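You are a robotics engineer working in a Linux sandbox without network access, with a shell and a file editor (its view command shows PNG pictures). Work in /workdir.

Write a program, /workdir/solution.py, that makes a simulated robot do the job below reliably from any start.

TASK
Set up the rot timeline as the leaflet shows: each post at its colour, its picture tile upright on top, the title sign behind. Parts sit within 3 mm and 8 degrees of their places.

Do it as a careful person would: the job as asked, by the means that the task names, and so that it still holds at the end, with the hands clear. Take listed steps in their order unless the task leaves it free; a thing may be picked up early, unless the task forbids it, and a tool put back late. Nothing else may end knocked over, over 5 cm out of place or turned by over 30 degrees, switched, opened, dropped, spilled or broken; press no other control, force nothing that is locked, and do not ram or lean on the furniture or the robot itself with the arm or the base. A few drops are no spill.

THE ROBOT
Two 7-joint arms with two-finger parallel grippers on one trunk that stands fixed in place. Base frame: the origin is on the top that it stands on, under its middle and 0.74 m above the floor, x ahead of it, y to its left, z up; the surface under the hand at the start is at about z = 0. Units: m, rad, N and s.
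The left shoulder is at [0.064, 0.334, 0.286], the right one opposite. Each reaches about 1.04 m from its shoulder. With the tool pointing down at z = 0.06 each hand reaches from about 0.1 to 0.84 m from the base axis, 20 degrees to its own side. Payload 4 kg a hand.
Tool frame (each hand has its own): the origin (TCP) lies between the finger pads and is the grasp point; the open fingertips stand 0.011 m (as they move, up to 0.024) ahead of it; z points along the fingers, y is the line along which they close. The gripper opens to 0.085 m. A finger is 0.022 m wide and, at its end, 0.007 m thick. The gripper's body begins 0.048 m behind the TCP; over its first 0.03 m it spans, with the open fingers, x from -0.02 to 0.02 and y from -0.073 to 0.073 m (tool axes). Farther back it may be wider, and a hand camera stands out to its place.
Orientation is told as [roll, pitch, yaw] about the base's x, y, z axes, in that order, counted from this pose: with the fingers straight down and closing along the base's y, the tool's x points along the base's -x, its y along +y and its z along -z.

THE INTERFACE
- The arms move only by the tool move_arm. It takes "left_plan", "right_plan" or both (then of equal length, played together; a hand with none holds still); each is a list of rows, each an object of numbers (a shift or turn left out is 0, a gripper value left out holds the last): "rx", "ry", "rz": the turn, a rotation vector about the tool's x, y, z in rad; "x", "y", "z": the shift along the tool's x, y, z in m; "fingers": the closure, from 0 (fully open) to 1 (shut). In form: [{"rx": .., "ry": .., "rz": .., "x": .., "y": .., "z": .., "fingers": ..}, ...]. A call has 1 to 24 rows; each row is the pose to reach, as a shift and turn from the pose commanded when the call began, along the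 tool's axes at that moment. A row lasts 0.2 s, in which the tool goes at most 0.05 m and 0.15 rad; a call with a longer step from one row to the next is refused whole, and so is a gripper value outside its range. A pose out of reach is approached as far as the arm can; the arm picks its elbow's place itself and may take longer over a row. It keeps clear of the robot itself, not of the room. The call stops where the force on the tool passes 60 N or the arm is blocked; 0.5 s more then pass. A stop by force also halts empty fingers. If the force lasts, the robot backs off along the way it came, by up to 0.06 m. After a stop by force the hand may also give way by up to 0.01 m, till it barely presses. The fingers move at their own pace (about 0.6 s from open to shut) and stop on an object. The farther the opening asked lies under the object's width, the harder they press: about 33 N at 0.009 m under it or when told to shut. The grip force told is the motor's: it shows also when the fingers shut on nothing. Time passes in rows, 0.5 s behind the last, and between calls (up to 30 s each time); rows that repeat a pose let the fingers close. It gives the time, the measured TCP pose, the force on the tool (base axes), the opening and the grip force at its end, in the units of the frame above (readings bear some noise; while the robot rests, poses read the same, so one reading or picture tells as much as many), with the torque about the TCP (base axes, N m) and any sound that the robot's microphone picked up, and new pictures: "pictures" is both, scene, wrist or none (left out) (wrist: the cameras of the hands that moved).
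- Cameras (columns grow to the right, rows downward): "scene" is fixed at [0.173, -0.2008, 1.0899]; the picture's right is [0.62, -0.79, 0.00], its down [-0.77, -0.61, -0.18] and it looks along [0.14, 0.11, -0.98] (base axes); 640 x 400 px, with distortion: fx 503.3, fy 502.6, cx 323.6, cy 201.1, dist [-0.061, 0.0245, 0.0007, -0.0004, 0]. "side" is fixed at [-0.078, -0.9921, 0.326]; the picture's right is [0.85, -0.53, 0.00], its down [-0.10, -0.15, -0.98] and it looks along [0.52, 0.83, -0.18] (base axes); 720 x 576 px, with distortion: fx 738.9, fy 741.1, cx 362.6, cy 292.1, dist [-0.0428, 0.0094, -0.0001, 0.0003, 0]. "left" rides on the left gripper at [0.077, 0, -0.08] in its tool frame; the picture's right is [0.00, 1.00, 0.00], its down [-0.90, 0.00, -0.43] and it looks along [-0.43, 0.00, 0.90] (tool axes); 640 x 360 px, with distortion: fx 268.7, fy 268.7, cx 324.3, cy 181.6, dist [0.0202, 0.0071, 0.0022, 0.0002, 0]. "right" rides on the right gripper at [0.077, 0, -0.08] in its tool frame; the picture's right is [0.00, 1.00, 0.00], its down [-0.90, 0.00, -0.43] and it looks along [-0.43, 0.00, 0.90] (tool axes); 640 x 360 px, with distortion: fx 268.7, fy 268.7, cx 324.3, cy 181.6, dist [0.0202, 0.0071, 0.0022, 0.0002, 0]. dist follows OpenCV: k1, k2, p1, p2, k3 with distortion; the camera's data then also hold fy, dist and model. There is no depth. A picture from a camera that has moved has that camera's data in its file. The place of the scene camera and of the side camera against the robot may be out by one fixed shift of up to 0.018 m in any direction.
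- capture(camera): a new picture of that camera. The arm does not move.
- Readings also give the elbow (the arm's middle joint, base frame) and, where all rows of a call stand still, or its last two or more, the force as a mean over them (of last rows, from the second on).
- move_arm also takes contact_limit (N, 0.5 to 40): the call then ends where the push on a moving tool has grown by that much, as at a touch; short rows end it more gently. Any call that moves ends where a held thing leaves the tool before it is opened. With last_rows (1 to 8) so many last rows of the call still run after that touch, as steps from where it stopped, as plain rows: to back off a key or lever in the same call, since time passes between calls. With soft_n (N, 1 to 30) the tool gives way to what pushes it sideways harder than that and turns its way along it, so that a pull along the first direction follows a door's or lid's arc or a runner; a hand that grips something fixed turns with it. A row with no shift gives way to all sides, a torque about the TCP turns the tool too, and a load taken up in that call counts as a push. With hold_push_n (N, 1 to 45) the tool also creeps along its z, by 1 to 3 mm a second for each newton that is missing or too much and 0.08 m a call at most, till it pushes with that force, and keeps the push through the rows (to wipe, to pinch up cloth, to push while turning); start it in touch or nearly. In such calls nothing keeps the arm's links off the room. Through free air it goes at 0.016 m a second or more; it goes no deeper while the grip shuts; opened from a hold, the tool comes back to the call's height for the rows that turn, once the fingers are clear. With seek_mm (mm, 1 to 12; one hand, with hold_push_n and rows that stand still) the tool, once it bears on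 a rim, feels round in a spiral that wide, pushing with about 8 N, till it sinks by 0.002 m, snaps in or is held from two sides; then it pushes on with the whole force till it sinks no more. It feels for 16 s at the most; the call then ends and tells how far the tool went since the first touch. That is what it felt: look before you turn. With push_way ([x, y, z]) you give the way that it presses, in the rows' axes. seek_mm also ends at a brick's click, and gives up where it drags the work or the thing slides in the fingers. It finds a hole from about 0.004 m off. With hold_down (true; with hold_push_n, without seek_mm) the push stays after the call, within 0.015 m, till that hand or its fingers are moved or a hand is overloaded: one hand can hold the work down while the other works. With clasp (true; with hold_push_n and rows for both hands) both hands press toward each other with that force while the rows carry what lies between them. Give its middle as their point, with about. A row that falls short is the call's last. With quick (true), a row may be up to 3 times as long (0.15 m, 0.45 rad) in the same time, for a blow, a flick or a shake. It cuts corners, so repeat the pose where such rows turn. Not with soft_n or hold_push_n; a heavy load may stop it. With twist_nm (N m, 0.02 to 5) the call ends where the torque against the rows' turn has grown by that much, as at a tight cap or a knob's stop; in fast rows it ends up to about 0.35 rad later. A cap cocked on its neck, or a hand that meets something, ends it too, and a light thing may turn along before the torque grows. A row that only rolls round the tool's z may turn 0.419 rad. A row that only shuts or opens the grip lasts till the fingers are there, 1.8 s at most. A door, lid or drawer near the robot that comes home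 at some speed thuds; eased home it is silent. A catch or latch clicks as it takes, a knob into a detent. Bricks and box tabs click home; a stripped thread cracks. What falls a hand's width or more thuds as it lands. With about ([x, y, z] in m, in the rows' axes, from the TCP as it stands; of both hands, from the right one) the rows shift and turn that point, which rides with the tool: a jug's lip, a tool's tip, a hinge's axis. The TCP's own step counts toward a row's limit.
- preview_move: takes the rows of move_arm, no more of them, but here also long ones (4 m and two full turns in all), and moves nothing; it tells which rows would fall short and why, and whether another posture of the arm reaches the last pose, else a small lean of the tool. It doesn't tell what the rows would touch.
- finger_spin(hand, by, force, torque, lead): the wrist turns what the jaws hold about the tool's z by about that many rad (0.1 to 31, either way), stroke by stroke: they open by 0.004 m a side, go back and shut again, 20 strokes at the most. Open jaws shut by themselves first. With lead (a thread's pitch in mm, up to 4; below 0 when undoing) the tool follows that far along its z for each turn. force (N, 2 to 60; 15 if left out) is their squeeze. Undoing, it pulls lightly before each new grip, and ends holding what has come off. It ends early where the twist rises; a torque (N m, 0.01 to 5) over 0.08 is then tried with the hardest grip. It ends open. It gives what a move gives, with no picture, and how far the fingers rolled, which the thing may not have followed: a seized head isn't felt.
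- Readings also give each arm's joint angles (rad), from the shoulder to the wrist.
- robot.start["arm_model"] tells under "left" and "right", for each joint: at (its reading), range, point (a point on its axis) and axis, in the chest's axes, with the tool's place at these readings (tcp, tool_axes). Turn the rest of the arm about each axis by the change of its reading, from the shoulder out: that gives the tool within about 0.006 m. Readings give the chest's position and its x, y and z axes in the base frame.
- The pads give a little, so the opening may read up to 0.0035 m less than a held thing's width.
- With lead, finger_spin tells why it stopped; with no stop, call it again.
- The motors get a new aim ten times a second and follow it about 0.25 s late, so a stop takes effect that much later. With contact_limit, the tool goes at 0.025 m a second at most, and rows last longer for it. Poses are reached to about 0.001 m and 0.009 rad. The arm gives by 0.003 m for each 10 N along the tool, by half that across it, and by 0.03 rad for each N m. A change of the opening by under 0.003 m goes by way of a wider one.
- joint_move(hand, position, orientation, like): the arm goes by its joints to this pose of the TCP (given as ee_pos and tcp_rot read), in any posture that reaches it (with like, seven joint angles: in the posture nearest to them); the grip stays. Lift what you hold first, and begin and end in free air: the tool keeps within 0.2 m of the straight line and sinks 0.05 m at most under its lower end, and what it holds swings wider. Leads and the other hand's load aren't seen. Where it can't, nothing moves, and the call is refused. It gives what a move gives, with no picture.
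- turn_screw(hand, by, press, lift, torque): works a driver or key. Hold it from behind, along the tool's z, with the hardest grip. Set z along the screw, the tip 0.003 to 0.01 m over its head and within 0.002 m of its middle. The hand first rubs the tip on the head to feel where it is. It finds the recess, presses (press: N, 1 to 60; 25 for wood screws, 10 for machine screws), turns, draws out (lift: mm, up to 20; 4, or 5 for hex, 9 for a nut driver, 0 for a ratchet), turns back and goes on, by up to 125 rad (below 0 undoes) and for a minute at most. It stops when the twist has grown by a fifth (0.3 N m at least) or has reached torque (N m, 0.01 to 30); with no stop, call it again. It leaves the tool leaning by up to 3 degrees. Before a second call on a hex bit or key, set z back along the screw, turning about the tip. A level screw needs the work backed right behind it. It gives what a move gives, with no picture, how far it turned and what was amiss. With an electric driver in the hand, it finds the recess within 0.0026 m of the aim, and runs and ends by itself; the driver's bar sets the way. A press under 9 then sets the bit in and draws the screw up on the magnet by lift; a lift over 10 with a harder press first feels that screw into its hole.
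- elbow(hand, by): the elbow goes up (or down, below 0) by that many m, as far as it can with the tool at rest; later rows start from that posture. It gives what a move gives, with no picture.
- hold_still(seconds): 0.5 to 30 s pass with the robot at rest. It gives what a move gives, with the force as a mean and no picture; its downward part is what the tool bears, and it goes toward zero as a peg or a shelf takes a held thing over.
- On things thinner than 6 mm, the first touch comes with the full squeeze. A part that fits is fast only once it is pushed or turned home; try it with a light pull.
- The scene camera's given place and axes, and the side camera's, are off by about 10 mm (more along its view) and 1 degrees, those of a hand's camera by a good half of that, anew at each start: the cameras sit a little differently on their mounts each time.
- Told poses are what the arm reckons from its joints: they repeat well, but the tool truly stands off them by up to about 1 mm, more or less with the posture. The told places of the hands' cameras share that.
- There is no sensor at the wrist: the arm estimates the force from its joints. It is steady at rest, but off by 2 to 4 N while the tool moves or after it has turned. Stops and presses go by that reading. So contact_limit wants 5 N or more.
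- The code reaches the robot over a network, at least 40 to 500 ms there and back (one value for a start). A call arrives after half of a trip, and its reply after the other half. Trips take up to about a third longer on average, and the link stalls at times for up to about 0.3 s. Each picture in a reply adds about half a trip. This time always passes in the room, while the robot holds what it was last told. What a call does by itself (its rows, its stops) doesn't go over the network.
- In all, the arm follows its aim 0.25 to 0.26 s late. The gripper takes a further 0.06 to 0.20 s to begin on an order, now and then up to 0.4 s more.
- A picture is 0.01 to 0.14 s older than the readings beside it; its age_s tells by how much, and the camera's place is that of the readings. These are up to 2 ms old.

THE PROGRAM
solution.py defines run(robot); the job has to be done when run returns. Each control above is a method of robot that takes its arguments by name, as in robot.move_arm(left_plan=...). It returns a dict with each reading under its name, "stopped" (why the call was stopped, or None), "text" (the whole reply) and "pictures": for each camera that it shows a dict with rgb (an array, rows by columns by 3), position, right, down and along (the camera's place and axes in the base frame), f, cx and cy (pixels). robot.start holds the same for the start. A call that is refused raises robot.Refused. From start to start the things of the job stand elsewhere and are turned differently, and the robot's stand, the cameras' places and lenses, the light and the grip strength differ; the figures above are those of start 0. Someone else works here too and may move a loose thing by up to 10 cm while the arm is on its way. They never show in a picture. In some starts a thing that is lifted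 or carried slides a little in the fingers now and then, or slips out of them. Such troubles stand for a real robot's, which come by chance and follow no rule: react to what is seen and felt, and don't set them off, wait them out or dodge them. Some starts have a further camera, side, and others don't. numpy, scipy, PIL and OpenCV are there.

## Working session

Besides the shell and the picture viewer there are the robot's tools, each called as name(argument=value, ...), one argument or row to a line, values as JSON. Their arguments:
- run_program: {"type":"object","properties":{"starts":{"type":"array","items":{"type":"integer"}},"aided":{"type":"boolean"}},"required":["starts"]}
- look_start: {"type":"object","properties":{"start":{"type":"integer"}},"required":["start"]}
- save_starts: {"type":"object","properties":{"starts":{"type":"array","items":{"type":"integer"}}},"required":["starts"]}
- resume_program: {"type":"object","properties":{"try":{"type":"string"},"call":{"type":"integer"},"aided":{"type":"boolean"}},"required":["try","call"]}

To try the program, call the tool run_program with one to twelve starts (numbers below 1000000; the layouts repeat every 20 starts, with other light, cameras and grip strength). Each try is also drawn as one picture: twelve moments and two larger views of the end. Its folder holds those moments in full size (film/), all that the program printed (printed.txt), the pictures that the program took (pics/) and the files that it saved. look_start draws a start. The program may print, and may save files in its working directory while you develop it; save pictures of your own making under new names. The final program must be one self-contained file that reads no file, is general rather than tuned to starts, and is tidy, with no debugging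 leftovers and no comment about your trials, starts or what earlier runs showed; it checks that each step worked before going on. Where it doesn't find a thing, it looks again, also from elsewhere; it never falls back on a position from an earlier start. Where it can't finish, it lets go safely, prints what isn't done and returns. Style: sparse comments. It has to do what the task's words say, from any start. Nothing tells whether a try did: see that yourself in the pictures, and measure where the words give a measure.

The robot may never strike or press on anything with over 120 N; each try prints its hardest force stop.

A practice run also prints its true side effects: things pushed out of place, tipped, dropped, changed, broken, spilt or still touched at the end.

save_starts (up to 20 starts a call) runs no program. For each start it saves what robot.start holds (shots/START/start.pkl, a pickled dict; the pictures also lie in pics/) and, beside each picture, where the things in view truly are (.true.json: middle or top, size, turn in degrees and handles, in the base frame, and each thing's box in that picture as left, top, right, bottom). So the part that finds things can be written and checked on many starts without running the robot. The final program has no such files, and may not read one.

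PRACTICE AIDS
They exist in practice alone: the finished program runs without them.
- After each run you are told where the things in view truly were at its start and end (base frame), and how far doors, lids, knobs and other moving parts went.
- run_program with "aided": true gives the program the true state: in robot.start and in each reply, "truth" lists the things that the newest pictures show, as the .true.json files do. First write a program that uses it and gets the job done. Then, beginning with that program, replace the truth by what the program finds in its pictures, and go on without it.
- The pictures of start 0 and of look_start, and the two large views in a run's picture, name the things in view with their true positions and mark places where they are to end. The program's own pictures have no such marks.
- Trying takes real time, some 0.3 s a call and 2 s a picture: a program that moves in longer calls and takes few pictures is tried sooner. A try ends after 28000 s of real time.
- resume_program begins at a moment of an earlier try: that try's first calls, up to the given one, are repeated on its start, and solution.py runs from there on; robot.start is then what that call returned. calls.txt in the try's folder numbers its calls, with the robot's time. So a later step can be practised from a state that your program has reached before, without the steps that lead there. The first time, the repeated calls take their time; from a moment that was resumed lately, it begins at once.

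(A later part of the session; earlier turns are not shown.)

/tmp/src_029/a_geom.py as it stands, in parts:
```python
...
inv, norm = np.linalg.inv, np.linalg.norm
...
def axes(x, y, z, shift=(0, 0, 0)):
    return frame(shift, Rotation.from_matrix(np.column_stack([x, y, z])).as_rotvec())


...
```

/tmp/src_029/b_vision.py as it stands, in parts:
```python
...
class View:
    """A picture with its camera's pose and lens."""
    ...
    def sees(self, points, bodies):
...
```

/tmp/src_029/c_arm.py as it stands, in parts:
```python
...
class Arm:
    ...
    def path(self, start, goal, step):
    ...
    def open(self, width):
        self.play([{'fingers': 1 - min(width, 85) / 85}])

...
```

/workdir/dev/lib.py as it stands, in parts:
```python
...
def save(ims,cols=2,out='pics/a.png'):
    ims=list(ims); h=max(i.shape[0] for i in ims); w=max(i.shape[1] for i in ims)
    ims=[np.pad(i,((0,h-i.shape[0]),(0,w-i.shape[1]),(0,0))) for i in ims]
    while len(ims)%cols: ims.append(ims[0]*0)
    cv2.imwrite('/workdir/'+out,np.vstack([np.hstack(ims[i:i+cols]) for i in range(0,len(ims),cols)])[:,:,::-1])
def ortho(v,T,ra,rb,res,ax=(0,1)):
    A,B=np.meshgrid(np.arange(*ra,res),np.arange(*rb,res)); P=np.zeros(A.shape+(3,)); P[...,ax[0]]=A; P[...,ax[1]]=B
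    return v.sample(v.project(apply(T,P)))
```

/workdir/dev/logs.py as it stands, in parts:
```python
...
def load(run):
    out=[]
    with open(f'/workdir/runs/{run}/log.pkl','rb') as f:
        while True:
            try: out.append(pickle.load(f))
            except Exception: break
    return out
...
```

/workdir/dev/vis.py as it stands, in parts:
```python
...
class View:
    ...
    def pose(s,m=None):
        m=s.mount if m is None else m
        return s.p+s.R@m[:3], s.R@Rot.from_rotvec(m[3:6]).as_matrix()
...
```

run_program(
  starts=[220,221,222,223,224,225,226,227,228,229,230,231],
)

```text
start 220: the program ran to its end; ended at 634 s after 446 calls; force stops 0; side effects: none; picture: runs/030_start220/film.png
truly, at the start (base frame, m): green post middle [0.335, 0.185, 0.035], turned -90.0 degrees; apple core tile middle [0.415, -0.405, 0.034], turned -90.0 degrees; yellow post middle [0.335, 0.125, 0.042], turned -90.0 degrees; carton tile middle [0.335, -0.345, 0.034], turned -90.0 degrees; orange post middle [0.335, 0.245, 0.049], turned -90.0 degrees; shirt tile middle [0.415, -0.465, 0.034], turned -90.0 degrees; red post middle [0.415, 0.125, 0.056], turned -90.0 degrees; tin can tile middle [0.335, -0.405, 0.034], turned -90.0 degrees; purple post middle [0.415, 0.245, 0.063], turned -90.0 degrees; bottle tile middle [0.415, -0.345, 0.034], turned -90.0 degrees; blue post middle [0.415, 0.185, 0.07], turned -90.0 degrees; cracked cup tile middle [0.335, -0.465, 0.034], turned -90.0 degrees; title sign middle [0.487, -0.405, 0.08], turned -90.0 degrees; timeline leaflet middle [0.637, -0.107, 0.133], turned -90.0 degrees; timeline board middle [0.36, -0.11, 0.014], turned -90.0 degrees; timeline base middle [0.29, -0.11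, 0.019], turned -90.0 degrees
truly, at the end (base frame, m): green post middle [0.29, 0.03, 0.04], turned -90.0 degrees; apple core tile middle [0.29, 0.031, 0.074], turned -90.0 degrees; yellow post middle [0.29, -0.026, 0.047], turned -90.0 degrees; carton tile middle [0.289, -0.025, 0.088], turned -90.0 degrees; orange post middle [0.29, -0.082, 0.054], turned -90.0 degrees; shirt tile middle [0.29, -0.081, 0.102], turned -90.0 degrees; red post middle [0.29, -0.138, 0.061], turned -90.0 degrees; tin can tile middle [0.29, -0.138, 0.116], turned -90.0 degrees; purple post middle [0.29, -0.194, 0.068], turned -89.0 degrees; bottle tile middle [0.291, -0.193, 0.13], turned -89.0 degrees; blue post middle [0.29, -0.249, 0.075], turned -90.0 degrees; cracked cup tile middle [0.29, -0.249, 0.144], turned -90.0 degrees; title sign middle [0.324, -0.005, 0.084], turned -90.0 degrees; orange t-shirt middle [0.304, 0.457, 0.03], its own corners (two of the hem, then the upper outer ends) [[0.336, 0.468, 0.009], [0.31, 0.475, 0.001], [0.246, 0.543, 0.001], [0.331, 0.357, 0.002]], the middle of its top edge [0.26, 0.44, 0.002], 22% lying open; red napkin middle [0.334, -0.65, 0.012], its own corners [[0.366, -0.676, 0.001], [0.322, -0.724, 0.021], [0.282, -0.686, 0.012], [0.41, -0.569, 0.001]], 33% lying open
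the timeline is set up

start 221: the program ran to its end; ended at 1164 s after 743 calls; force stops 0; side effects: none; picture: runs/030_start221/film.png
truly, at the start (base frame, m): green post middle [0.285, 0.285, 0.035], turned -90.0 degrees; apple core tile middle [0.365, -0.305, 0.034], turned -90.0 degrees; yellow post middle [0.285, 0.225, 0.042], turned -90.0 degrees; carton tile middle [0.285, -0.245, 0.034], turned -90.0 degrees; orange post middle [0.285, 0.345, 0.049], turned -90.0 degrees; shirt tile middle [0.365, -0.365, 0.034], turned -90.0 degrees; red post middle [0.365, 0.225, 0.056], turned -90.0 degrees; tin can tile middle [0.285, -0.305, 0.034], turned -90.0 degrees; purple post middle [0.365, 0.345, 0.063], turned -90.0 degrees; bottle tile middle [0.365, -0.245, 0.034], turned -90.0 degrees; blue post middle [0.365, 0.285, 0.07], turned -90.0 degrees; cracked cup tile middle [0.285, -0.365, 0.034], turned -90.0 degrees; title sign middle [0.437, -0.305, 0.08], turned -90.0 degrees; timeline leaflet middle [0.582, 0.001, 0.133], turned -90.0 degrees; timeline board middle [0.31, -0.01, 0.014], turned -90.0 degrees; timeline base middle [0.24, -0.01, 0.019], turned -90.0 degrees
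truly, at the end (base frame, m): green post middle [0.241, 0.13, 0.04], turned -90.0 degrees; apple core tile middle [0.241, 0.131, 0.074], turned -90.0 degrees; yellow post middle [0.24, 0.074, 0.047], turned -90.0 degrees; carton tile middle [0.24, 0.074, 0.088], turned -90.0 degrees; orange post middle [0.241, 0.019, 0.054], turned -90.0 degrees; shirt tile middle [0.24, 0.019, 0.102], turned -90.0 degrees; red post middle [0.24, -0.038, 0.061], turned -90.0 degrees; tin can tile middle [0.24, -0.038, 0.116], turned -90.0 degrees; purple post middle [0.24, -0.094, 0.068], turned -90.0 degrees; bottle tile middle [0.24, -0.095, 0.13], turned -90.0 degrees; blue post middle [0.241, -0.149, 0.075], turned 90.0 degrees; cracked cup tile middle [0.241, -0.149, 0.144], turned -90.0 degrees; title sign middle [0.273, 0.095, 0.084], turned -90.0 degrees; orange t-shirt middle [0.254, 0.557, 0.03], its own corners (two of the hem, then the upper outer ends) [[0.286, 0.568, 0.009], [0.26, 0.575, 0.001], [0.196, 0.643, 0.001], [0.281, 0.457, 0.002]], the middle of its top edge [0.21, 0.54, 0.002], 22% lying open; red napkin middle [0.284, -0.55, 0.012], its own corners [[0.316, -0.576, 0.001], [0.272, -0.624, 0.021], [0.232, -0.586, 0.012], [0.36, -0.469, 0.001]], 33% lying open
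the blue post slipped out
the blue post slipped out
the red tile slipped out
the timeline is set up

start 222: the program ran to its end; ended at 719 s after 458 calls; force stops 0; side effects: none; picture: runs/030_start222/film.png
truly, at the start (base frame, m): green post middle [0.335, 0.385, 0.035], turned -90.0 degrees; apple core tile middle [0.415, -0.205, 0.034], turned -90.0 degrees; yellow post middle [0.335, 0.325, 0.042], turned -90.0 degrees; carton tile middle [0.335, -0.145, 0.034], turned -90.0 degrees; orange post middle [0.335, 0.445, 0.049], turned -90.0 degrees; shirt tile middle [0.415, -0.265, 0.034], turned -90.0 degrees; red post middle [0.415, 0.325, 0.056], turned -90.0 degrees; tin can tile middle [0.335, -0.205, 0.034], turned -90.0 degrees; purple post middle [0.415, 0.445, 0.063], turned -90.0 degrees; bottle tile middle [0.415, -0.145, 0.034], turned -90.0 degrees; blue post middle [0.415, 0.385, 0.07], turned -90.0 degrees; cracked cup tile middle [0.335, -0.265, 0.034], turned -90.0 degrees; title sign middle [0.487, -0.205, 0.08], turned -90.0 degrees; timeline leaflet middle [0.625, 0.09, 0.133], turned -90.0 degrees; timeline board middle [0.36, 0.09, 0.014], turned -90.0 degrees; timeline base middle [0.29, 0.09, 0.019], turned -90.0 degrees
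truly, at the end (base frame, m): green post middle [0.29, 0.231, 0.04], turned -90.0 degrees; apple core tile middle [0.29, 0.231, 0.074], turned -90.0 degrees; yellow post middle [0.29, 0.174, 0.047], turned -90.0 degrees; carton tile middle [0.29, 0.173, 0.088], turned -90.0 degrees; orange post middle [0.29, 0.118, 0.054], turned -90.0 degrees; shirt tile middle [0.29, 0.119, 0.102], turned -90.0 degrees; red post middle [0.29, 0.062, 0.061], turned -89.0 degrees; tin can tile middle [0.289, 0.063, 0.116], turned -89.0 degrees; purple post middle [0.29, 0.006, 0.068], turned -90.0 degrees; bottle tile middle [0.289, 0.006, 0.13], turned -90.0 degrees; blue post middle [0.29, -0.049, 0.075], turned -90.0 degrees; cracked cup tile middle [0.29, -0.049, 0.144], turned -90.0 degrees; title sign middle [0.324, 0.196, 0.084], turned -90.0 degrees; orange t-shirt middle [0.304, 0.657, 0.03], its own corners (two of the hem, then the upper outer ends) [[0.336, 0.668, 0.009], [0.31, 0.675, 0.001], [0.245, 0.743, 0.001], [0.331, 0.557, 0.002]], the middle of its top edge [0.26, 0.64, 0.002], 22% lying open; red napkin middle [0.334, -0.45, 0.012], its own corners [[0.366, -0.476, 0.001], [0.322, -0.524, 0.021], [0.282, -0.486, 0.012], [0.41, -0.369, 0.001]], 33% lying open
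the timeline is set up

start 223: the program ran to its end; ended at 760 s after 465 calls; force stops 0; side effects: none; picture: runs/030_start223/film.png
truly, at the start (base frame, m): green post middle [0.335, 0.385, 0.035], turned -90.0 degrees; apple core tile middle [0.415, -0.205, 0.034], turned -90.0 degrees; yellow post middle [0.335, 0.325, 0.042], turned -90.0 degrees; carton tile middle [0.335, -0.145, 0.034], turned -90.0 degrees; orange post middle [0.335, 0.445, 0.049], turned -90.0 degrees; shirt tile middle [0.415, -0.265, 0.034], turned -90.0 degrees; red post middle [0.415, 0.325, 0.056], turned -90.0 degrees; tin can tile middle [0.335, -0.205, 0.034], turned -90.0 degrees; purple post middle [0.415, 0.445, 0.063], turned -90.0 degrees; bottle tile middle [0.415, -0.145, 0.034], turned -90.0 degrees; blue post middle [0.415, 0.385, 0.07], turned -90.0 degrees; cracked cup tile middle [0.335, -0.265, 0.034], turned -90.0 degrees; title sign middle [0.487, -0.205, 0.08], turned -90.0 degrees; timeline leaflet middle [0.628, 0.074, 0.133], turned -90.0 degrees; timeline board middle [0.36, 0.09, 0.014], turned -90.0 degrees; timeline base middle [0.29, 0.09, 0.019], turned -90.0 degrees
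truly, at the end (base frame, m): green post middle [0.29, 0.231, 0.04], turned -90.0 degrees; apple core tile middle [0.29, 0.231, 0.074], turned -90.0 degrees; yellow post middle [0.289, 0.174, 0.047], turned -90.0 degrees; carton tile middle [0.29, 0.175, 0.088], turned -90.0 degrees; orange post middle [0.29, 0.118, 0.054], turned -90.0 degrees; shirt tile middle [0.29, 0.119, 0.102], turned -90.0 degrees; red post middle [0.29, 0.062, 0.061], turned -90.0 degrees; tin can tile middle [0.29, 0.062, 0.116], turned -90.0 degrees; purple post middle [0.29, 0.006, 0.068], turned -90.0 degrees; bottle tile middle [0.29, 0.007, 0.13], turned -91.0 degrees; blue post middle [0.29, -0.05, 0.075], turned -90.0 degrees; cracked cup tile middle [0.291, -0.05, 0.144], turned -91.0 degrees; title sign middle [0.323, 0.195, 0.084], turned -90.0 degrees; orange t-shirt middle [0.304, 0.657, 0.03], its own corners (two of the hem, then the upper outer ends) [[0.336, 0.668, 0.009], [0.31, 0.675, 0.001], [0.245, 0.743, 0.001], [0.331, 0.557, 0.002]], the middle of its top edge [0.26, 0.64, 0.002], 22% lying open; red napkin middle [0.334, -0.45, 0.012], its own corners [[0.366, -0.476, 0.001], [0.322, -0.524, 0.021], [0.282, -0.486, 0.012], [0.41, -0.369, 0.001]], 33% lying open
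the timeline is set up

start 224: the program ran to its end; ended at 625 s after 452 calls; force stops 0; side effects: none; picture: runs/030_start224/film.png
truly, at the start (base frame, m): green post middle [0.335, 0.285, 0.035], turned -90.0 degrees; apple core tile middle [0.415, -0.305, 0.034], turned -90.0 degrees; yellow post middle [0.335, 0.225, 0.042], turned -90.0 degrees; carton tile middle [0.335, -0.245, 0.034], turned -90.0 degrees; orange post middle [0.335, 0.345, 0.049], turned -90.0 degrees; shirt tile middle [0.415, -0.365, 0.034], turned -90.0 degrees; red post middle [0.415, 0.225, 0.056], turned -90.0 degrees; tin can tile middle [0.335, -0.305, 0.034], turned -90.0 degrees; purple post middle [0.415, 0.345, 0.063], turned -90.0 degrees; bottle tile middle [0.415, -0.245, 0.034], turned -90.0 degrees; blue post middle [0.415, 0.285, 0.07], turned -90.0 degrees; cracked cup tile middle [0.335, -0.365, 0.034], turned -90.0 degrees; title sign middle [0.487, -0.305, 0.08], turned -90.0 degrees; timeline leaflet middle [0.629, -0.051, 0.133], turned -90.0 degrees; timeline board middle [0.36, -0.01, 0.014], turned -90.0 degrees; timeline base middle [0.29, -0.01, 0.019], turned -90.0 degrees
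truly, at the end (base frame, m): green post middle [0.29, 0.13, 0.04], turned -90.0 degrees; apple core tile middle [0.29, 0.13, 0.074], turned -90.0 degrees; yellow post middle [0.29, 0.074, 0.047], turned -90.0 degrees; carton tile middle [0.29, 0.075, 0.088], turned -90.0 degrees; orange post middle [0.29, 0.018, 0.054], turned -90.0 degrees; shirt tile middle [0.29, 0.019, 0.102], turned -90.0 degrees; red post middle [0.29, -0.038, 0.061], turned -90.0 degrees; tin can tile middle [0.29, -0.038, 0.116], turned -90.0 degrees; purple post middle [0.29, -0.093, 0.068], turned -90.0 degrees; bottle tile middle [0.29, -0.093, 0.13], turned -90.0 degrees; blue post middle [0.29, -0.15, 0.075], turned -90.0 degrees; cracked cup tile middle [0.29, -0.15, 0.144], turned -90.0 degrees; title sign middle [0.324, 0.096, 0.084], turned -90.0 degrees; orange t-shirt middle [0.304, 0.557, 0.03], its own corners (two of the hem, then the upper outer ends) [[0.336, 0.568, 0.009], [0.31, 0.575, 0.001], [0.246, 0.643, 0.001], [0.331, 0.457, 0.002]], the middle of its top edge [0.26, 0.54, 0.002], 22% lying open; red napkin middle [0.334, -0.55, 0.012], its own corners [[0.366, -0.576, 0.001], [0.322, -0.624, 0.021], [0.282, -0.586, 0.012], [0.41, -0.469, 0.001]], 33% lying open
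the timeline is set up

start 225: the program ran to its end; ended at 649 s after 452 calls; force stops 0; side effects: none; picture: runs/030_start225/film.png
truly, at the start (base frame, m): green post middle [0.285, 0.235, 0.035], turned -90.0 degrees; apple core tile middle [0.365, -0.355, 0.034], turned -90.0 degrees; yellow post middle [0.285, 0.175, 0.042], turned -90.0 degrees; carton tile middle [0.285, -0.295, 0.034], turned -90.0 degrees; orange post middle [0.285, 0.295, 0.049], turned -90.0 degrees; shirt tile middle [0.365, -0.415, 0.034], turned -90.0 degrees; red post middle [0.365, 0.175, 0.056], turned -90.0 degrees; tin can tile middle [0.285, -0.355, 0.034], turned -90.0 degrees; purple post middle [0.365, 0.295, 0.063], turned -90.0 degrees; bottle tile middle [0.365, -0.295, 0.034], turned -90.0 degrees; blue post middle [0.365, 0.235, 0.07], turned -90.0 degrees; cracked cup tile middle [0.285, -0.415, 0.034], turned -90.0 degrees; title sign middle [0.437, -0.355, 0.08], turned -90.0 degrees; timeline leaflet middle [0.582, -0.122, 0.133], turned -88.0 degrees; timeline board middle [0.31, -0.06, 0.014], turned -90.0 degrees; timeline base middle [0.24, -0.06, 0.019], turned -90.0 degrees
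truly, at the end (base frame, m): green post middle [0.241, 0.08, 0.04], turned -90.0 degrees; apple core tile middle [0.241, 0.08, 0.074], turned -90.0 degrees; yellow post middle [0.24, 0.024, 0.047], turned -90.0 degrees; carton tile middle [0.24, 0.023, 0.088], turned -90.0 degrees; orange post middle [0.241, -0.032, 0.054], turned -90.0 degrees; shirt tile middle [0.241, -0.033, 0.102], turned -90.0 degrees; red post middle [0.241, -0.088, 0.061], turned -90.0 degrees; tin can tile middle [0.241, -0.088, 0.116], turned -90.0 degrees; purple post middle [0.241, -0.144, 0.068], turned -90.0 degrees; bottle tile middle [0.241, -0.144, 0.13], turned -90.0 degrees; blue post middle [0.241, -0.2, 0.075], turned -90.0 degrees; cracked cup tile middle [0.24, -0.2, 0.144], turned -90.0 degrees; title sign middle [0.273, 0.045, 0.084], turned -90.0 degrees; orange t-shirt middle [0.254, 0.507, 0.03], its own corners (two of the hem, then the upper outer ends) [[0.286, 0.518, 0.009], [0.26, 0.525, 0.001], [0.196, 0.593, 0.001], [0.281, 0.407, 0.002]], the middle of its top edge [0.21, 0.49, 0.002], 22% lying open; red napkin middle [0.284, -0.6, 0.012], its own corners [[0.316, -0.626, 0.001], [0.272, -0.674, 0.021], [0.232, -0.636, 0.012], [0.36, -0.519, 0.001]], 33% lying open
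the timeline is set up

start 226: the program ran to its end; ended at 700 s after 485 calls; force stops 0; side effects: none; picture: runs/030_start226/film.png
truly, at the start (base frame, m): green post middle [0.335, 0.285, 0.035], turned -90.0 degrees; apple core tile middle [0.415, -0.305, 0.034], turned -90.0 degrees; yellow post middle [0.335, 0.225, 0.042], turned -90.0 degrees; carton tile middle [0.335, -0.245, 0.034], turned -90.0 degrees; orange post middle [0.335, 0.345, 0.049], turned -90.0 degrees; shirt tile middle [0.415, -0.365, 0.034], turned -90.0 degrees; red post middle [0.415, 0.225, 0.056], turned -90.0 degrees; tin can tile middle [0.335, -0.305, 0.034], turned -90.0 degrees; purple post middle [0.415, 0.345, 0.063], turned -90.0 degrees; bottle tile middle [0.415, -0.245, 0.034], turned -90.0 degrees; blue post middle [0.415, 0.285, 0.07], turned -90.0 degrees; cracked cup tile middle [0.335, -0.365, 0.034], turned -90.0 degrees; title sign middle [0.487, -0.305, 0.08], turned -90.0 degrees; timeline leaflet middle [0.625, -0.01, 0.133], turned -90.0 degrees; timeline board middle [0.36, -0.01, 0.014], turned -90.0 degrees; timeline base middle [0.29, -0.01, 0.019], turned -90.0 degrees
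truly, at the end (base frame, m): green post middle [0.29, 0.13, 0.04], turned -90.0 degrees; apple core tile middle [0.29, 0.13, 0.074], turned -90.0 degrees; yellow post middle [0.29, 0.074, 0.047], turned -90.0 degrees; carton tile middle [0.29, 0.075, 0.088], turned -90.0 degrees; orange post middle [0.29, 0.019, 0.054], turned -90.0 degrees; shirt tile middle [0.291, 0.019, 0.102], turned -90.0 degrees; red post middle [0.29, -0.038, 0.061], turned -90.0 degrees; tin can tile middle [0.29, -0.037, 0.116], turned -90.0 degrees; purple post middle [0.29, -0.094, 0.068], turned -90.0 degrees; bottle tile middle [0.29, -0.093, 0.13], turned -90.0 degrees; blue post middle [0.29, -0.149, 0.075], turned -90.0 degrees; cracked cup tile middle [0.29, -0.149, 0.144], turned -90.0 degrees; title sign middle [0.322, 0.095, 0.084], turned -90.0 degrees; orange t-shirt middle [0.304, 0.557, 0.03], its own corners (two of the hem, then the upper outer ends) [[0.336, 0.568, 0.009], [0.31, 0.575, 0.001], [0.246, 0.643, 0.001], [0.331, 0.457, 0.002]], the middle of its top edge [0.26, 0.54, 0.002], 22% lying open; red napkin middle [0.334, -0.55, 0.012], its own corners [[0.366, -0.576, 0.001], [0.322, -0.624, 0.021], [0.282, -0.586, 0.012], [0.41, -0.469, 0.001]], 33% lying open
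the timeline is set up

start 227: the program ran to its end; ended at 1594 s after 923 calls; force stops 0; side effects: none; picture: runs/030_start227/film.png
truly, at the start (base frame, m): green post middle [0.335, 0.235, 0.035], turned -90.0 degrees; apple core tile middle [0.415, -0.355, 0.034], turned -90.0 degrees; yellow post middle [0.335, 0.175, 0.042], turned -90.0 degrees; carton tile middle [0.335, -0.295, 0.034], turned -90.0 degrees; orange post middle [0.335, 0.295, 0.049], turned -90.0 degrees; shirt tile middle [0.415, -0.415, 0.034], turned -90.0 degrees; red post middle [0.415, 0.175, 0.056], turned -90.0 degrees; tin can tile middle [0.335, -0.355, 0.034], turned -90.0 degrees; purple post middle [0.415, 0.295, 0.063], turned -90.0 degrees; bottle tile middle [0.415, -0.295, 0.034], turned -90.0 degrees; blue post middle [0.415, 0.235, 0.07], turned -90.0 degrees; cracked cup tile middle [0.335, -0.415, 0.034], turned -90.0 degrees; title sign middle [0.487, -0.355, 0.08], turned -90.0 degrees; timeline base middle [0.29, -0.06, 0.019], turned -90.0 degrees; red napkin middle [0.334, -0.6, 0.012], its own corners [[0.366, -0.626, 0.001], [0.322, -0.674, 0.021], [0.282, -0.636, 0.012], [0.41, -0.519, 0.001]], 33% lying open; timeline board middle [0.36, -0.06, 0.014], turned -90.0 degrees
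truly, at the end (base frame, m): green post middle [0.291, 0.081, 0.04], turned 90.0 degrees; apple core tile middle [0.291, 0.081, 0.074], turned -90.0 degrees; yellow post middle [0.291, 0.025, 0.047], turned -90.0 degrees; carton tile middle [0.291, 0.025, 0.088], turned -90.0 degrees; orange post middle [0.29, -0.032, 0.054], turned 90.0 degrees; shirt tile middle [0.29, -0.031, 0.102], turned -90.0 degrees; red post middle [0.29, -0.088, 0.061], turned 91.0 degrees; tin can tile middle [0.29, -0.088, 0.116], turned -90.0 degrees; purple post middle [0.29, -0.144, 0.068], turned -90.0 degrees; bottle tile middle [0.29, -0.144, 0.13], turned -90.0 degrees; blue post middle [0.29, -0.199, 0.075], turned -90.0 degrees; cracked cup tile middle [0.29, -0.199, 0.144], turned -89.0 degrees; title sign middle [0.323, 0.045, 0.084], turned -90.0 degrees; orange t-shirt middle [0.304, 0.507, 0.03], its own corners (two of the hem, then the upper outer ends) [[0.336, 0.518, 0.009], [0.31, 0.525, 0.001], [0.246, 0.593, 0.001], [0.331, 0.407, 0.002]], the middle of its top edge [0.26, 0.49, 0.002], 22% lying open; red napkin middle [0.334, -0.6, 0.012], its own corners [[0.366, -0.626, 0.001], [0.322, -0.674, 0.021], [0.282, -0.636, 0.012], [0.41, -0.519, 0.001]], 33% lying open
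the green post slipped out
the green post slipped out
the red post slipped out
the red post slipped out
the yellow tile slipped out
the timeline is set up

start 228: the program ran to its end; ended at 686 s after 455 calls; force stops 0; side effects: none; picture: runs/030_start228/film.png
truly, at the start (base frame, m): green post middle [0.285, 0.235, 0.035], turned -90.0 degrees; apple core tile middle [0.365, -0.355, 0.034], turned -90.0 degrees; yellow post middle [0.285, 0.175, 0.042], turned -90.0 degrees; carton tile middle [0.285, -0.295, 0.034], turned -90.0 degrees; orange post middle [0.285, 0.295, 0.049], turned -90.0 degrees; shirt tile middle [0.365, -0.415, 0.034], turned -90.0 degrees; red post middle [0.365, 0.175, 0.056], turned -90.0 degrees; tin can tile middle [0.285, -0.355, 0.034], turned -90.0 degrees; purple post middle [0.365, 0.295, 0.063], turned -90.0 degrees; bottle tile middle [0.365, -0.295, 0.034], turned -90.0 degrees; blue post middle [0.365, 0.235, 0.07], turned -90.0 degrees; cracked cup tile middle [0.285, -0.415, 0.034], turned -90.0 degrees; title sign middle [0.437, -0.355, 0.08], turned -90.0 degrees; timeline leaflet middle [0.578, -0.059, 0.133], turned -90.0 degrees; timeline board middle [0.31, -0.06, 0.014], turned -90.0 degrees; red napkin middle [0.284, -0.6, 0.012], its own corners [[0.316, -0.626, 0.001], [0.272, -0.674, 0.021], [0.232, -0.636, 0.012], [0.36, -0.519, 0.001]], 33% lying open
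truly, at the end (base frame, m): green post middle [0.24, 0.08, 0.04], turned -90.0 degrees; apple core tile middle [0.239, 0.08, 0.074], turned -90.0 degrees; yellow post middle [0.24, 0.024, 0.047], turned -90.0 degrees; carton tile middle [0.24, 0.024, 0.088], turned -90.0 degrees; orange post middle [0.24, -0.032, 0.054], turned -90.0 degrees; shirt tile middle [0.241, -0.032, 0.102], turned -90.0 degrees; red post middle [0.24, -0.088, 0.061], turned -90.0 degrees; tin can tile middle [0.24, -0.088, 0.116], turned -90.0 degrees; purple post middle [0.24, -0.144, 0.068], turned -90.0 degrees; bottle tile middle [0.24, -0.143, 0.13], turned -90.0 degrees; blue post middle [0.24, -0.2, 0.075], turned -90.0 degrees; cracked cup tile middle [0.239, -0.199, 0.144], turned -90.0 degrees; title sign middle [0.273, 0.045, 0.084], turned -90.0 degrees; orange t-shirt middle [0.254, 0.507, 0.03], its own corners (two of the hem, then the upper outer ends) [[0.286, 0.518, 0.009], [0.26, 0.525, 0.001], [0.196, 0.593, 0.001], [0.281, 0.407, 0.002]], the middle of its top edge [0.21, 0.49, 0.002], 22% lying open; red napkin middle [0.284, -0.6, 0.012], its own corners [[0.316, -0.626, 0.001], [0.272, -0.674, 0.021], [0.232, -0.636, 0.012], [0.36, -0.519, 0.001]], 33% lying open
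the timeline is set up

start 229: the program ran to its end; ended at 618 s after 474 calls; force stops 0; side effects: none; picture: runs/030_start229/film.png
truly, at the start (base frame, m): green post middle [0.285, 0.285, 0.035], turned -90.0 degrees; apple core tile middle [0.365, -0.305, 0.034], turned -90.0 degrees; yellow post middle [0.285, 0.225, 0.042], turned -90.0 degrees; carton tile middle [0.285, -0.245, 0.034], turned -90.0 degrees; orange post middle [0.285, 0.345, 0.049], turned -90.0 degrees; shirt tile middle [0.365, -0.365, 0.034], turned -90.0 degrees; red post middle [0.365, 0.225, 0.056], turned -90.0 degrees; tin can tile middle [0.285, -0.305, 0.034], turned -90.0 degrees; purple post middle [0.365, 0.345, 0.063], turned -90.0 degrees; bottle tile middle [0.365, -0.245, 0.034], turned -90.0 degrees; blue post middle [0.365, 0.285, 0.07], turned -90.0 degrees; cracked cup tile middle [0.285, -0.365, 0.034], turned -90.0 degrees; title sign middle [0.437, -0.305, 0.08], turned -90.0 degrees; timeline leaflet middle [0.58, -0.019, 0.133], turned -89.0 degrees; timeline board middle [0.31, -0.01, 0.014], turned -90.0 degrees; timeline base middle [0.24, -0.01, 0.019], turned -90.0 degrees
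truly, at the end (base frame, m): green post middle [0.24, 0.13, 0.04], turned -90.0 degrees; apple core tile middle [0.241, 0.13, 0.074], turned -90.0 degrees; yellow post middle [0.24, 0.074, 0.047], turned -90.0 degrees; carton tile middle [0.24, 0.075, 0.088], turned -90.0 degrees; orange post middle [0.24, 0.018, 0.054], turned -90.0 degrees; shirt tile middle [0.24, 0.018, 0.102], turned -90.0 degrees; red post middle [0.24, -0.038, 0.061], turned -90.0 degrees; tin can tile middle [0.241, -0.038, 0.116], turned -90.0 degrees; purple post middle [0.24, -0.094, 0.068], turned -90.0 degrees; bottle tile middle [0.24, -0.093, 0.13], turned -90.0 degrees; blue post middle [0.241, -0.15, 0.075], turned -90.0 degrees; cracked cup tile middle [0.241, -0.149, 0.144], turned -90.0 degrees; title sign middle [0.272, 0.095, 0.084], turned -90.0 degrees; orange t-shirt middle [0.254, 0.557, 0.03], its own corners (two of the hem, then the upper outer ends) [[0.286, 0.568, 0.009], [0.26, 0.575, 0.001], [0.196, 0.643, 0.001], [0.281, 0.457, 0.002]], the middle of its top edge [0.21, 0.54, 0.002], 22% lying open; red napkin middle [0.284, -0.55, 0.012], its own corners [[0.316, -0.576, 0.001], [0.272, -0.624, 0.021], [0.232, -0.586, 0.012], [0.36, -0.469, 0.001]], 33% lying open
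the timeline is set up

start 230: the program ran to its end; ended at 600 s after 461 calls; force stops 0; side effects: none; picture: runs/030_start230/film.png
truly, at the start (base frame, m): green post middle [0.335, 0.335, 0.035], turned -90.0 degrees; apple core tile middle [0.415, -0.255, 0.034], turned -90.0 degrees; yellow post middle [0.335, 0.275, 0.042], turned -90.0 degrees; carton tile middle [0.335, -0.195, 0.034], turned -90.0 degrees; orange post middle [0.335, 0.395, 0.049], turned -90.0 degrees; shirt tile middle [0.415, -0.315, 0.034], turned -90.0 degrees; red post middle [0.415, 0.275, 0.056], turned -90.0 degrees; tin can tile middle [0.335, -0.255, 0.034], turned -90.0 degrees; purple post middle [0.415, 0.395, 0.063], turned -90.0 degrees; bottle tile middle [0.415, -0.195, 0.034], turned -90.0 degrees; blue post middle [0.415, 0.335, 0.07], turned -90.0 degrees; cracked cup tile middle [0.335, -0.315, 0.034], turned -90.0 degrees; title sign middle [0.487, -0.255, 0.08], turned -90.0 degrees; timeline board middle [0.36, 0.04, 0.014], turned -90.0 degrees; timeline leaflet middle [0.635, 0.013, 0.133], turned -91.0 degrees; timeline base middle [0.29, 0.04, 0.019], turned -90.0 degrees
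truly, at the end (base frame, m): green post middle [0.29, 0.18, 0.04], turned -90.0 degrees; apple core tile middle [0.29, 0.181, 0.074], turned -90.0 degrees; yellow post middle [0.29, 0.124, 0.047], turned -90.0 degrees; carton tile middle [0.29, 0.125, 0.088], turned -90.0 degrees; orange post middle [0.29, 0.068, 0.054], turned -90.0 degrees; shirt tile middle [0.29, 0.068, 0.102], turned -90.0 degrees; red post middle [0.29, 0.012, 0.061], turned -90.0 degrees; tin can tile middle [0.291, 0.012, 0.116], turned -90.0 degrees; purple post middle [0.29, -0.044, 0.068], turned -90.0 degrees; bottle tile middle [0.29, -0.043, 0.13], turned -90.0 degrees; blue post middle [0.29, -0.1, 0.075], turned -90.0 degrees; cracked cup tile middle [0.291, -0.099, 0.144], turned -90.0 degrees; title sign middle [0.323, 0.145, 0.084], turned -90.0 degrees; orange t-shirt middle [0.304, 0.607, 0.03], its own corners (two of the hem, then the upper outer ends) [[0.336, 0.618, 0.009], [0.31, 0.625, 0.001], [0.246, 0.693, 0.001], [0.331, 0.507, 0.002]], the middle of its top edge [0.26, 0.59, 0.002], 22% lying open; red napkin middle [0.334, -0.5, 0.012], its own corners [[0.365, -0.527, 0.001], [0.321, -0.574, 0.021], [0.282, -0.536, 0.012], [0.409, -0.42, 0.001]], 33% lying open
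the timeline is set up

start 231: the program ran to its end; ended at 1042 s after 647 calls; force stops 0; side effects: none; picture: runs/030_start231/film.png
truly, at the start (base frame, m): green post middle [0.285, 0.185, 0.035], turned -90.0 degrees; apple core tile middle [0.365, -0.405, 0.034], turned -90.0 degrees; yellow post middle [0.285, 0.125, 0.042], turned -90.0 degrees; carton tile middle [0.285, -0.345, 0.034], turned -90.0 degrees; orange post middle [0.285, 0.245, 0.049], turned -90.0 degrees; shirt tile middle [0.365, -0.465, 0.034], turned -90.0 degrees; red post middle [0.365, 0.125, 0.056], turned -90.0 degrees; tin can tile middle [0.285, -0.405, 0.034], turned -90.0 degrees; purple post middle [0.365, 0.245, 0.063], turned -90.0 degrees; bottle tile middle [0.365, -0.345, 0.034], turned -90.0 degrees; blue post middle [0.365, 0.185, 0.07], turned -90.0 degrees; cracked cup tile middle [0.285, -0.465, 0.034], turned -90.0 degrees; title sign middle [0.437, -0.405, 0.08], turned -90.0 degrees; timeline leaflet middle [0.575, -0.099, 0.133], turned -89.0 degrees; timeline board middle [0.31, -0.11, 0.014], turned -90.0 degrees; timeline base middle [0.24, -0.11, 0.019], turned -90.0 degrees
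truly, at the end (base frame, m): green post middle [0.24, 0.03, 0.04], turned -90.0 degrees; apple core tile middle [0.241, 0.03, 0.074], turned -90.0 degrees; yellow post middle [0.24, -0.026, 0.047], turned -90.0 degrees; carton tile middle [0.24, -0.026, 0.088], turned -90.0 degrees; orange post middle [0.24, -0.082, 0.054], turned -90.0 degrees; shirt tile middle [0.24, -0.081, 0.102], turned -90.0 degrees; red post middle [0.239, -0.138, 0.061], turned -90.0 degrees; tin can tile middle [0.239, -0.138, 0.116], turned -90.0 degrees; purple post middle [0.24, -0.194, 0.068], turned 90.0 degrees; bottle tile middle [0.24, -0.193, 0.13], turned -90.0 degrees; blue post middle [0.239, -0.25, 0.075], turned -90.0 degrees; cracked cup tile middle [0.24, -0.249, 0.144], turned -90.0 degrees; title sign middle [0.273, -0.005, 0.084], turned -90.0 degrees; red napkin middle [0.284, -0.65, 0.012], its own corners [[0.316, -0.676, 0.001], [0.272, -0.724, 0.021], [0.232, -0.686, 0.012], [0.36, -0.569, 0.001]], 33% lying open; orange t-shirt middle [0.254, 0.457, 0.03], its own corners (two of the hem, then the upper outer ends) [[0.286, 0.468, 0.009], [0.26, 0.475, 0.001], [0.196, 0.543, 0.001], [0.281, 0.357, 0.002]], the middle of its top edge [0.21, 0.44, 0.002], 22% lying open
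the purple post slipped out
the orange tile slipped out
the timeline is set up
```

```bash
cd /workdir; ls runs/030_start227 runs/030_start227/film; ls runs/030_start227/pics | tail -24 | tr '\n' ' '
```

```text
runs/030_start227:
calls.txt
film
film.png
pics
printed.txt
solution.py

runs/030_start227/film:
00_0s.png
01_56s.png
02_101s.png
03_183s.png
04_277s.png
05_441s.png
06_616s.png
07_766s.png
08_947s.png
09_1111s.png
10_1360s.png
11_1594s.png
933_right.json 933_right.png 935_right.json 935_right.png 938_right.json 938_right.png 942_right.json 942_right.png 946_right.json 946_right.png 950_right.json 950_right.png 953_right.json 953_right.png 956_right.json 956_right.png 959_right.json 959_right.png 962_right.json 962_right.png 965_right.json 965_right.png 967_right.json 967_right.png 
```

View /workdir/runs/030_start227/film.png

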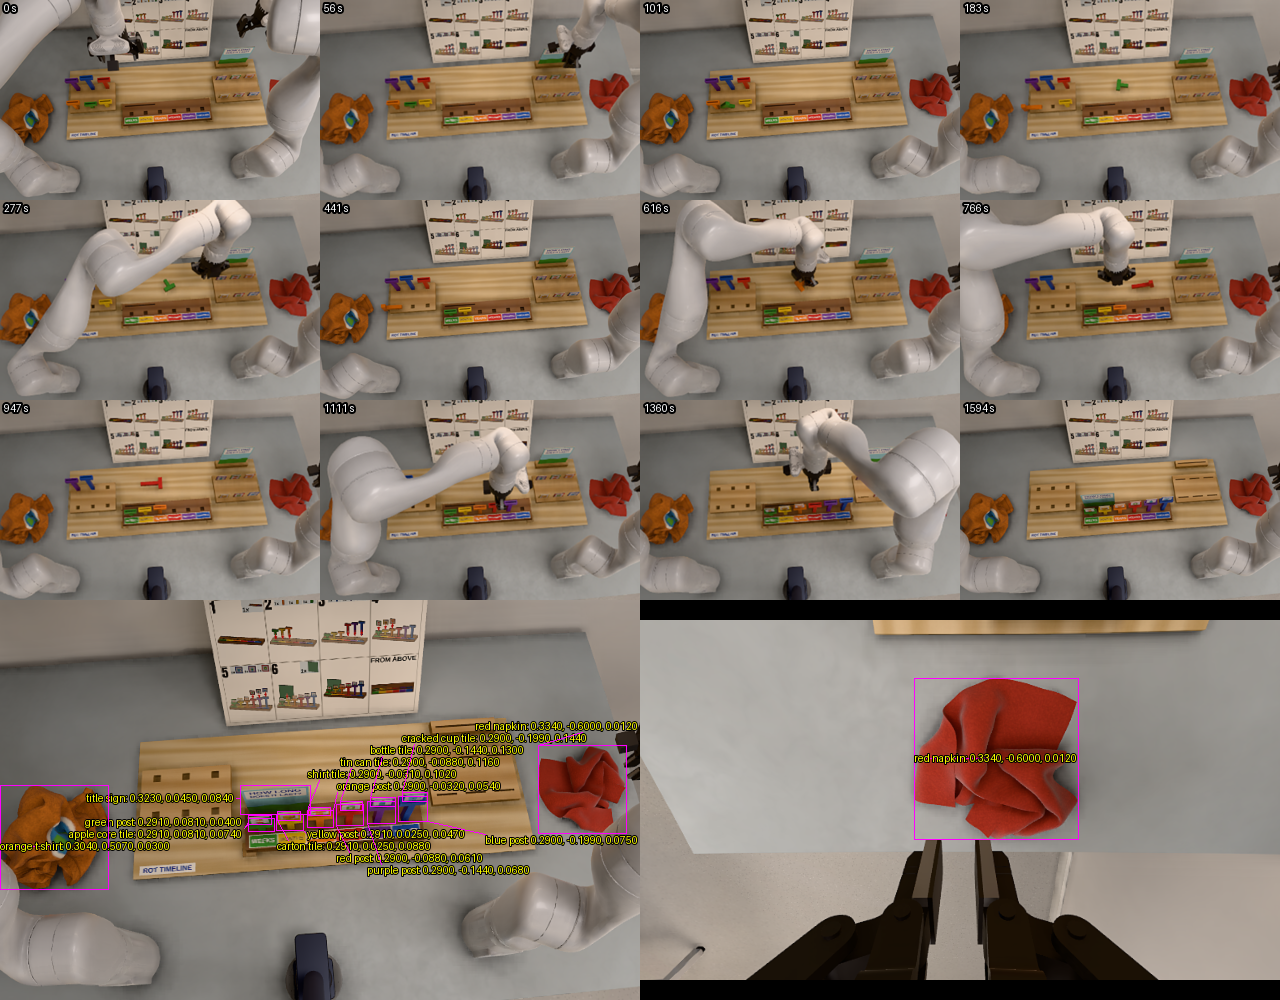

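```bash
cd /workdir/dev; cat > faces.py <<'E'
from lib import *
import json
LAY={0:(290,-110),15:(290,-110),2:(290,90),3:(290,90),5:(240,-60),8:(240,-60),10:(290,40),11:(240,-110)}
LAY.update({k:(240,-10) for k in(1,9,12,13,16)}); LAY.update({k:(290,-10) for k in(4,6,14)}); LAY.update({k:(290,-60) for k in(7,17,18,19)})
ims=[]
for run in sys.argv[1:]:
    n=int(run.split('start')[1]); bx,by=LAY[n%20]
    fs=sorted(glob.glob(run+'/pics/*_right.json')+glob.glob(run+'/pics/*_left.json'),key=lambda f:int(os.path.basename(f).split('_')[0]))[-9:]
    views=[]
    for f in fs:
        j=json.load(open(f)); j['rgb']=cv2.imread(f[:-5]+'.png')[:,:,::-1].copy(); views.append(View(j))
    for i in range(6):
        c=np.array([bx,by+140-56*i,74+14*i])
        def merit(v):
            d=v.pose[:3,3]-c; ok=v.sees(c+np.array([[0,20,20],[0,-20,20],[0,20,-20],[0,-20,-20]]),[]).all()
            return ok*abs(d[0])/norm(d)**3*(1 if d[0]<0 or i>1 else 0.1)*(0.2 if abs(d[1])>70 else 1)
        v=max(views[::-1],key=merit); s=1 if v.pose[0,3]>bx else -1
        im=ortho(v,axes([0,s,0],[0,0,-1],np.cross([0,s,0],[0,0,-1]),c),(-26,26),(-28,28),0.4)
        im=np.clip(im*200/np.percentile(im,97),0,255).astype(np.uint8).copy()
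        if i==0: cv2.putText(im,str(n),(2,14),0,0.5,(255,255,0),1)
        ims.append(im)
save(ims,12)
E
python3 faces.py ../runs/030_start*
```

```text
(no output)
```

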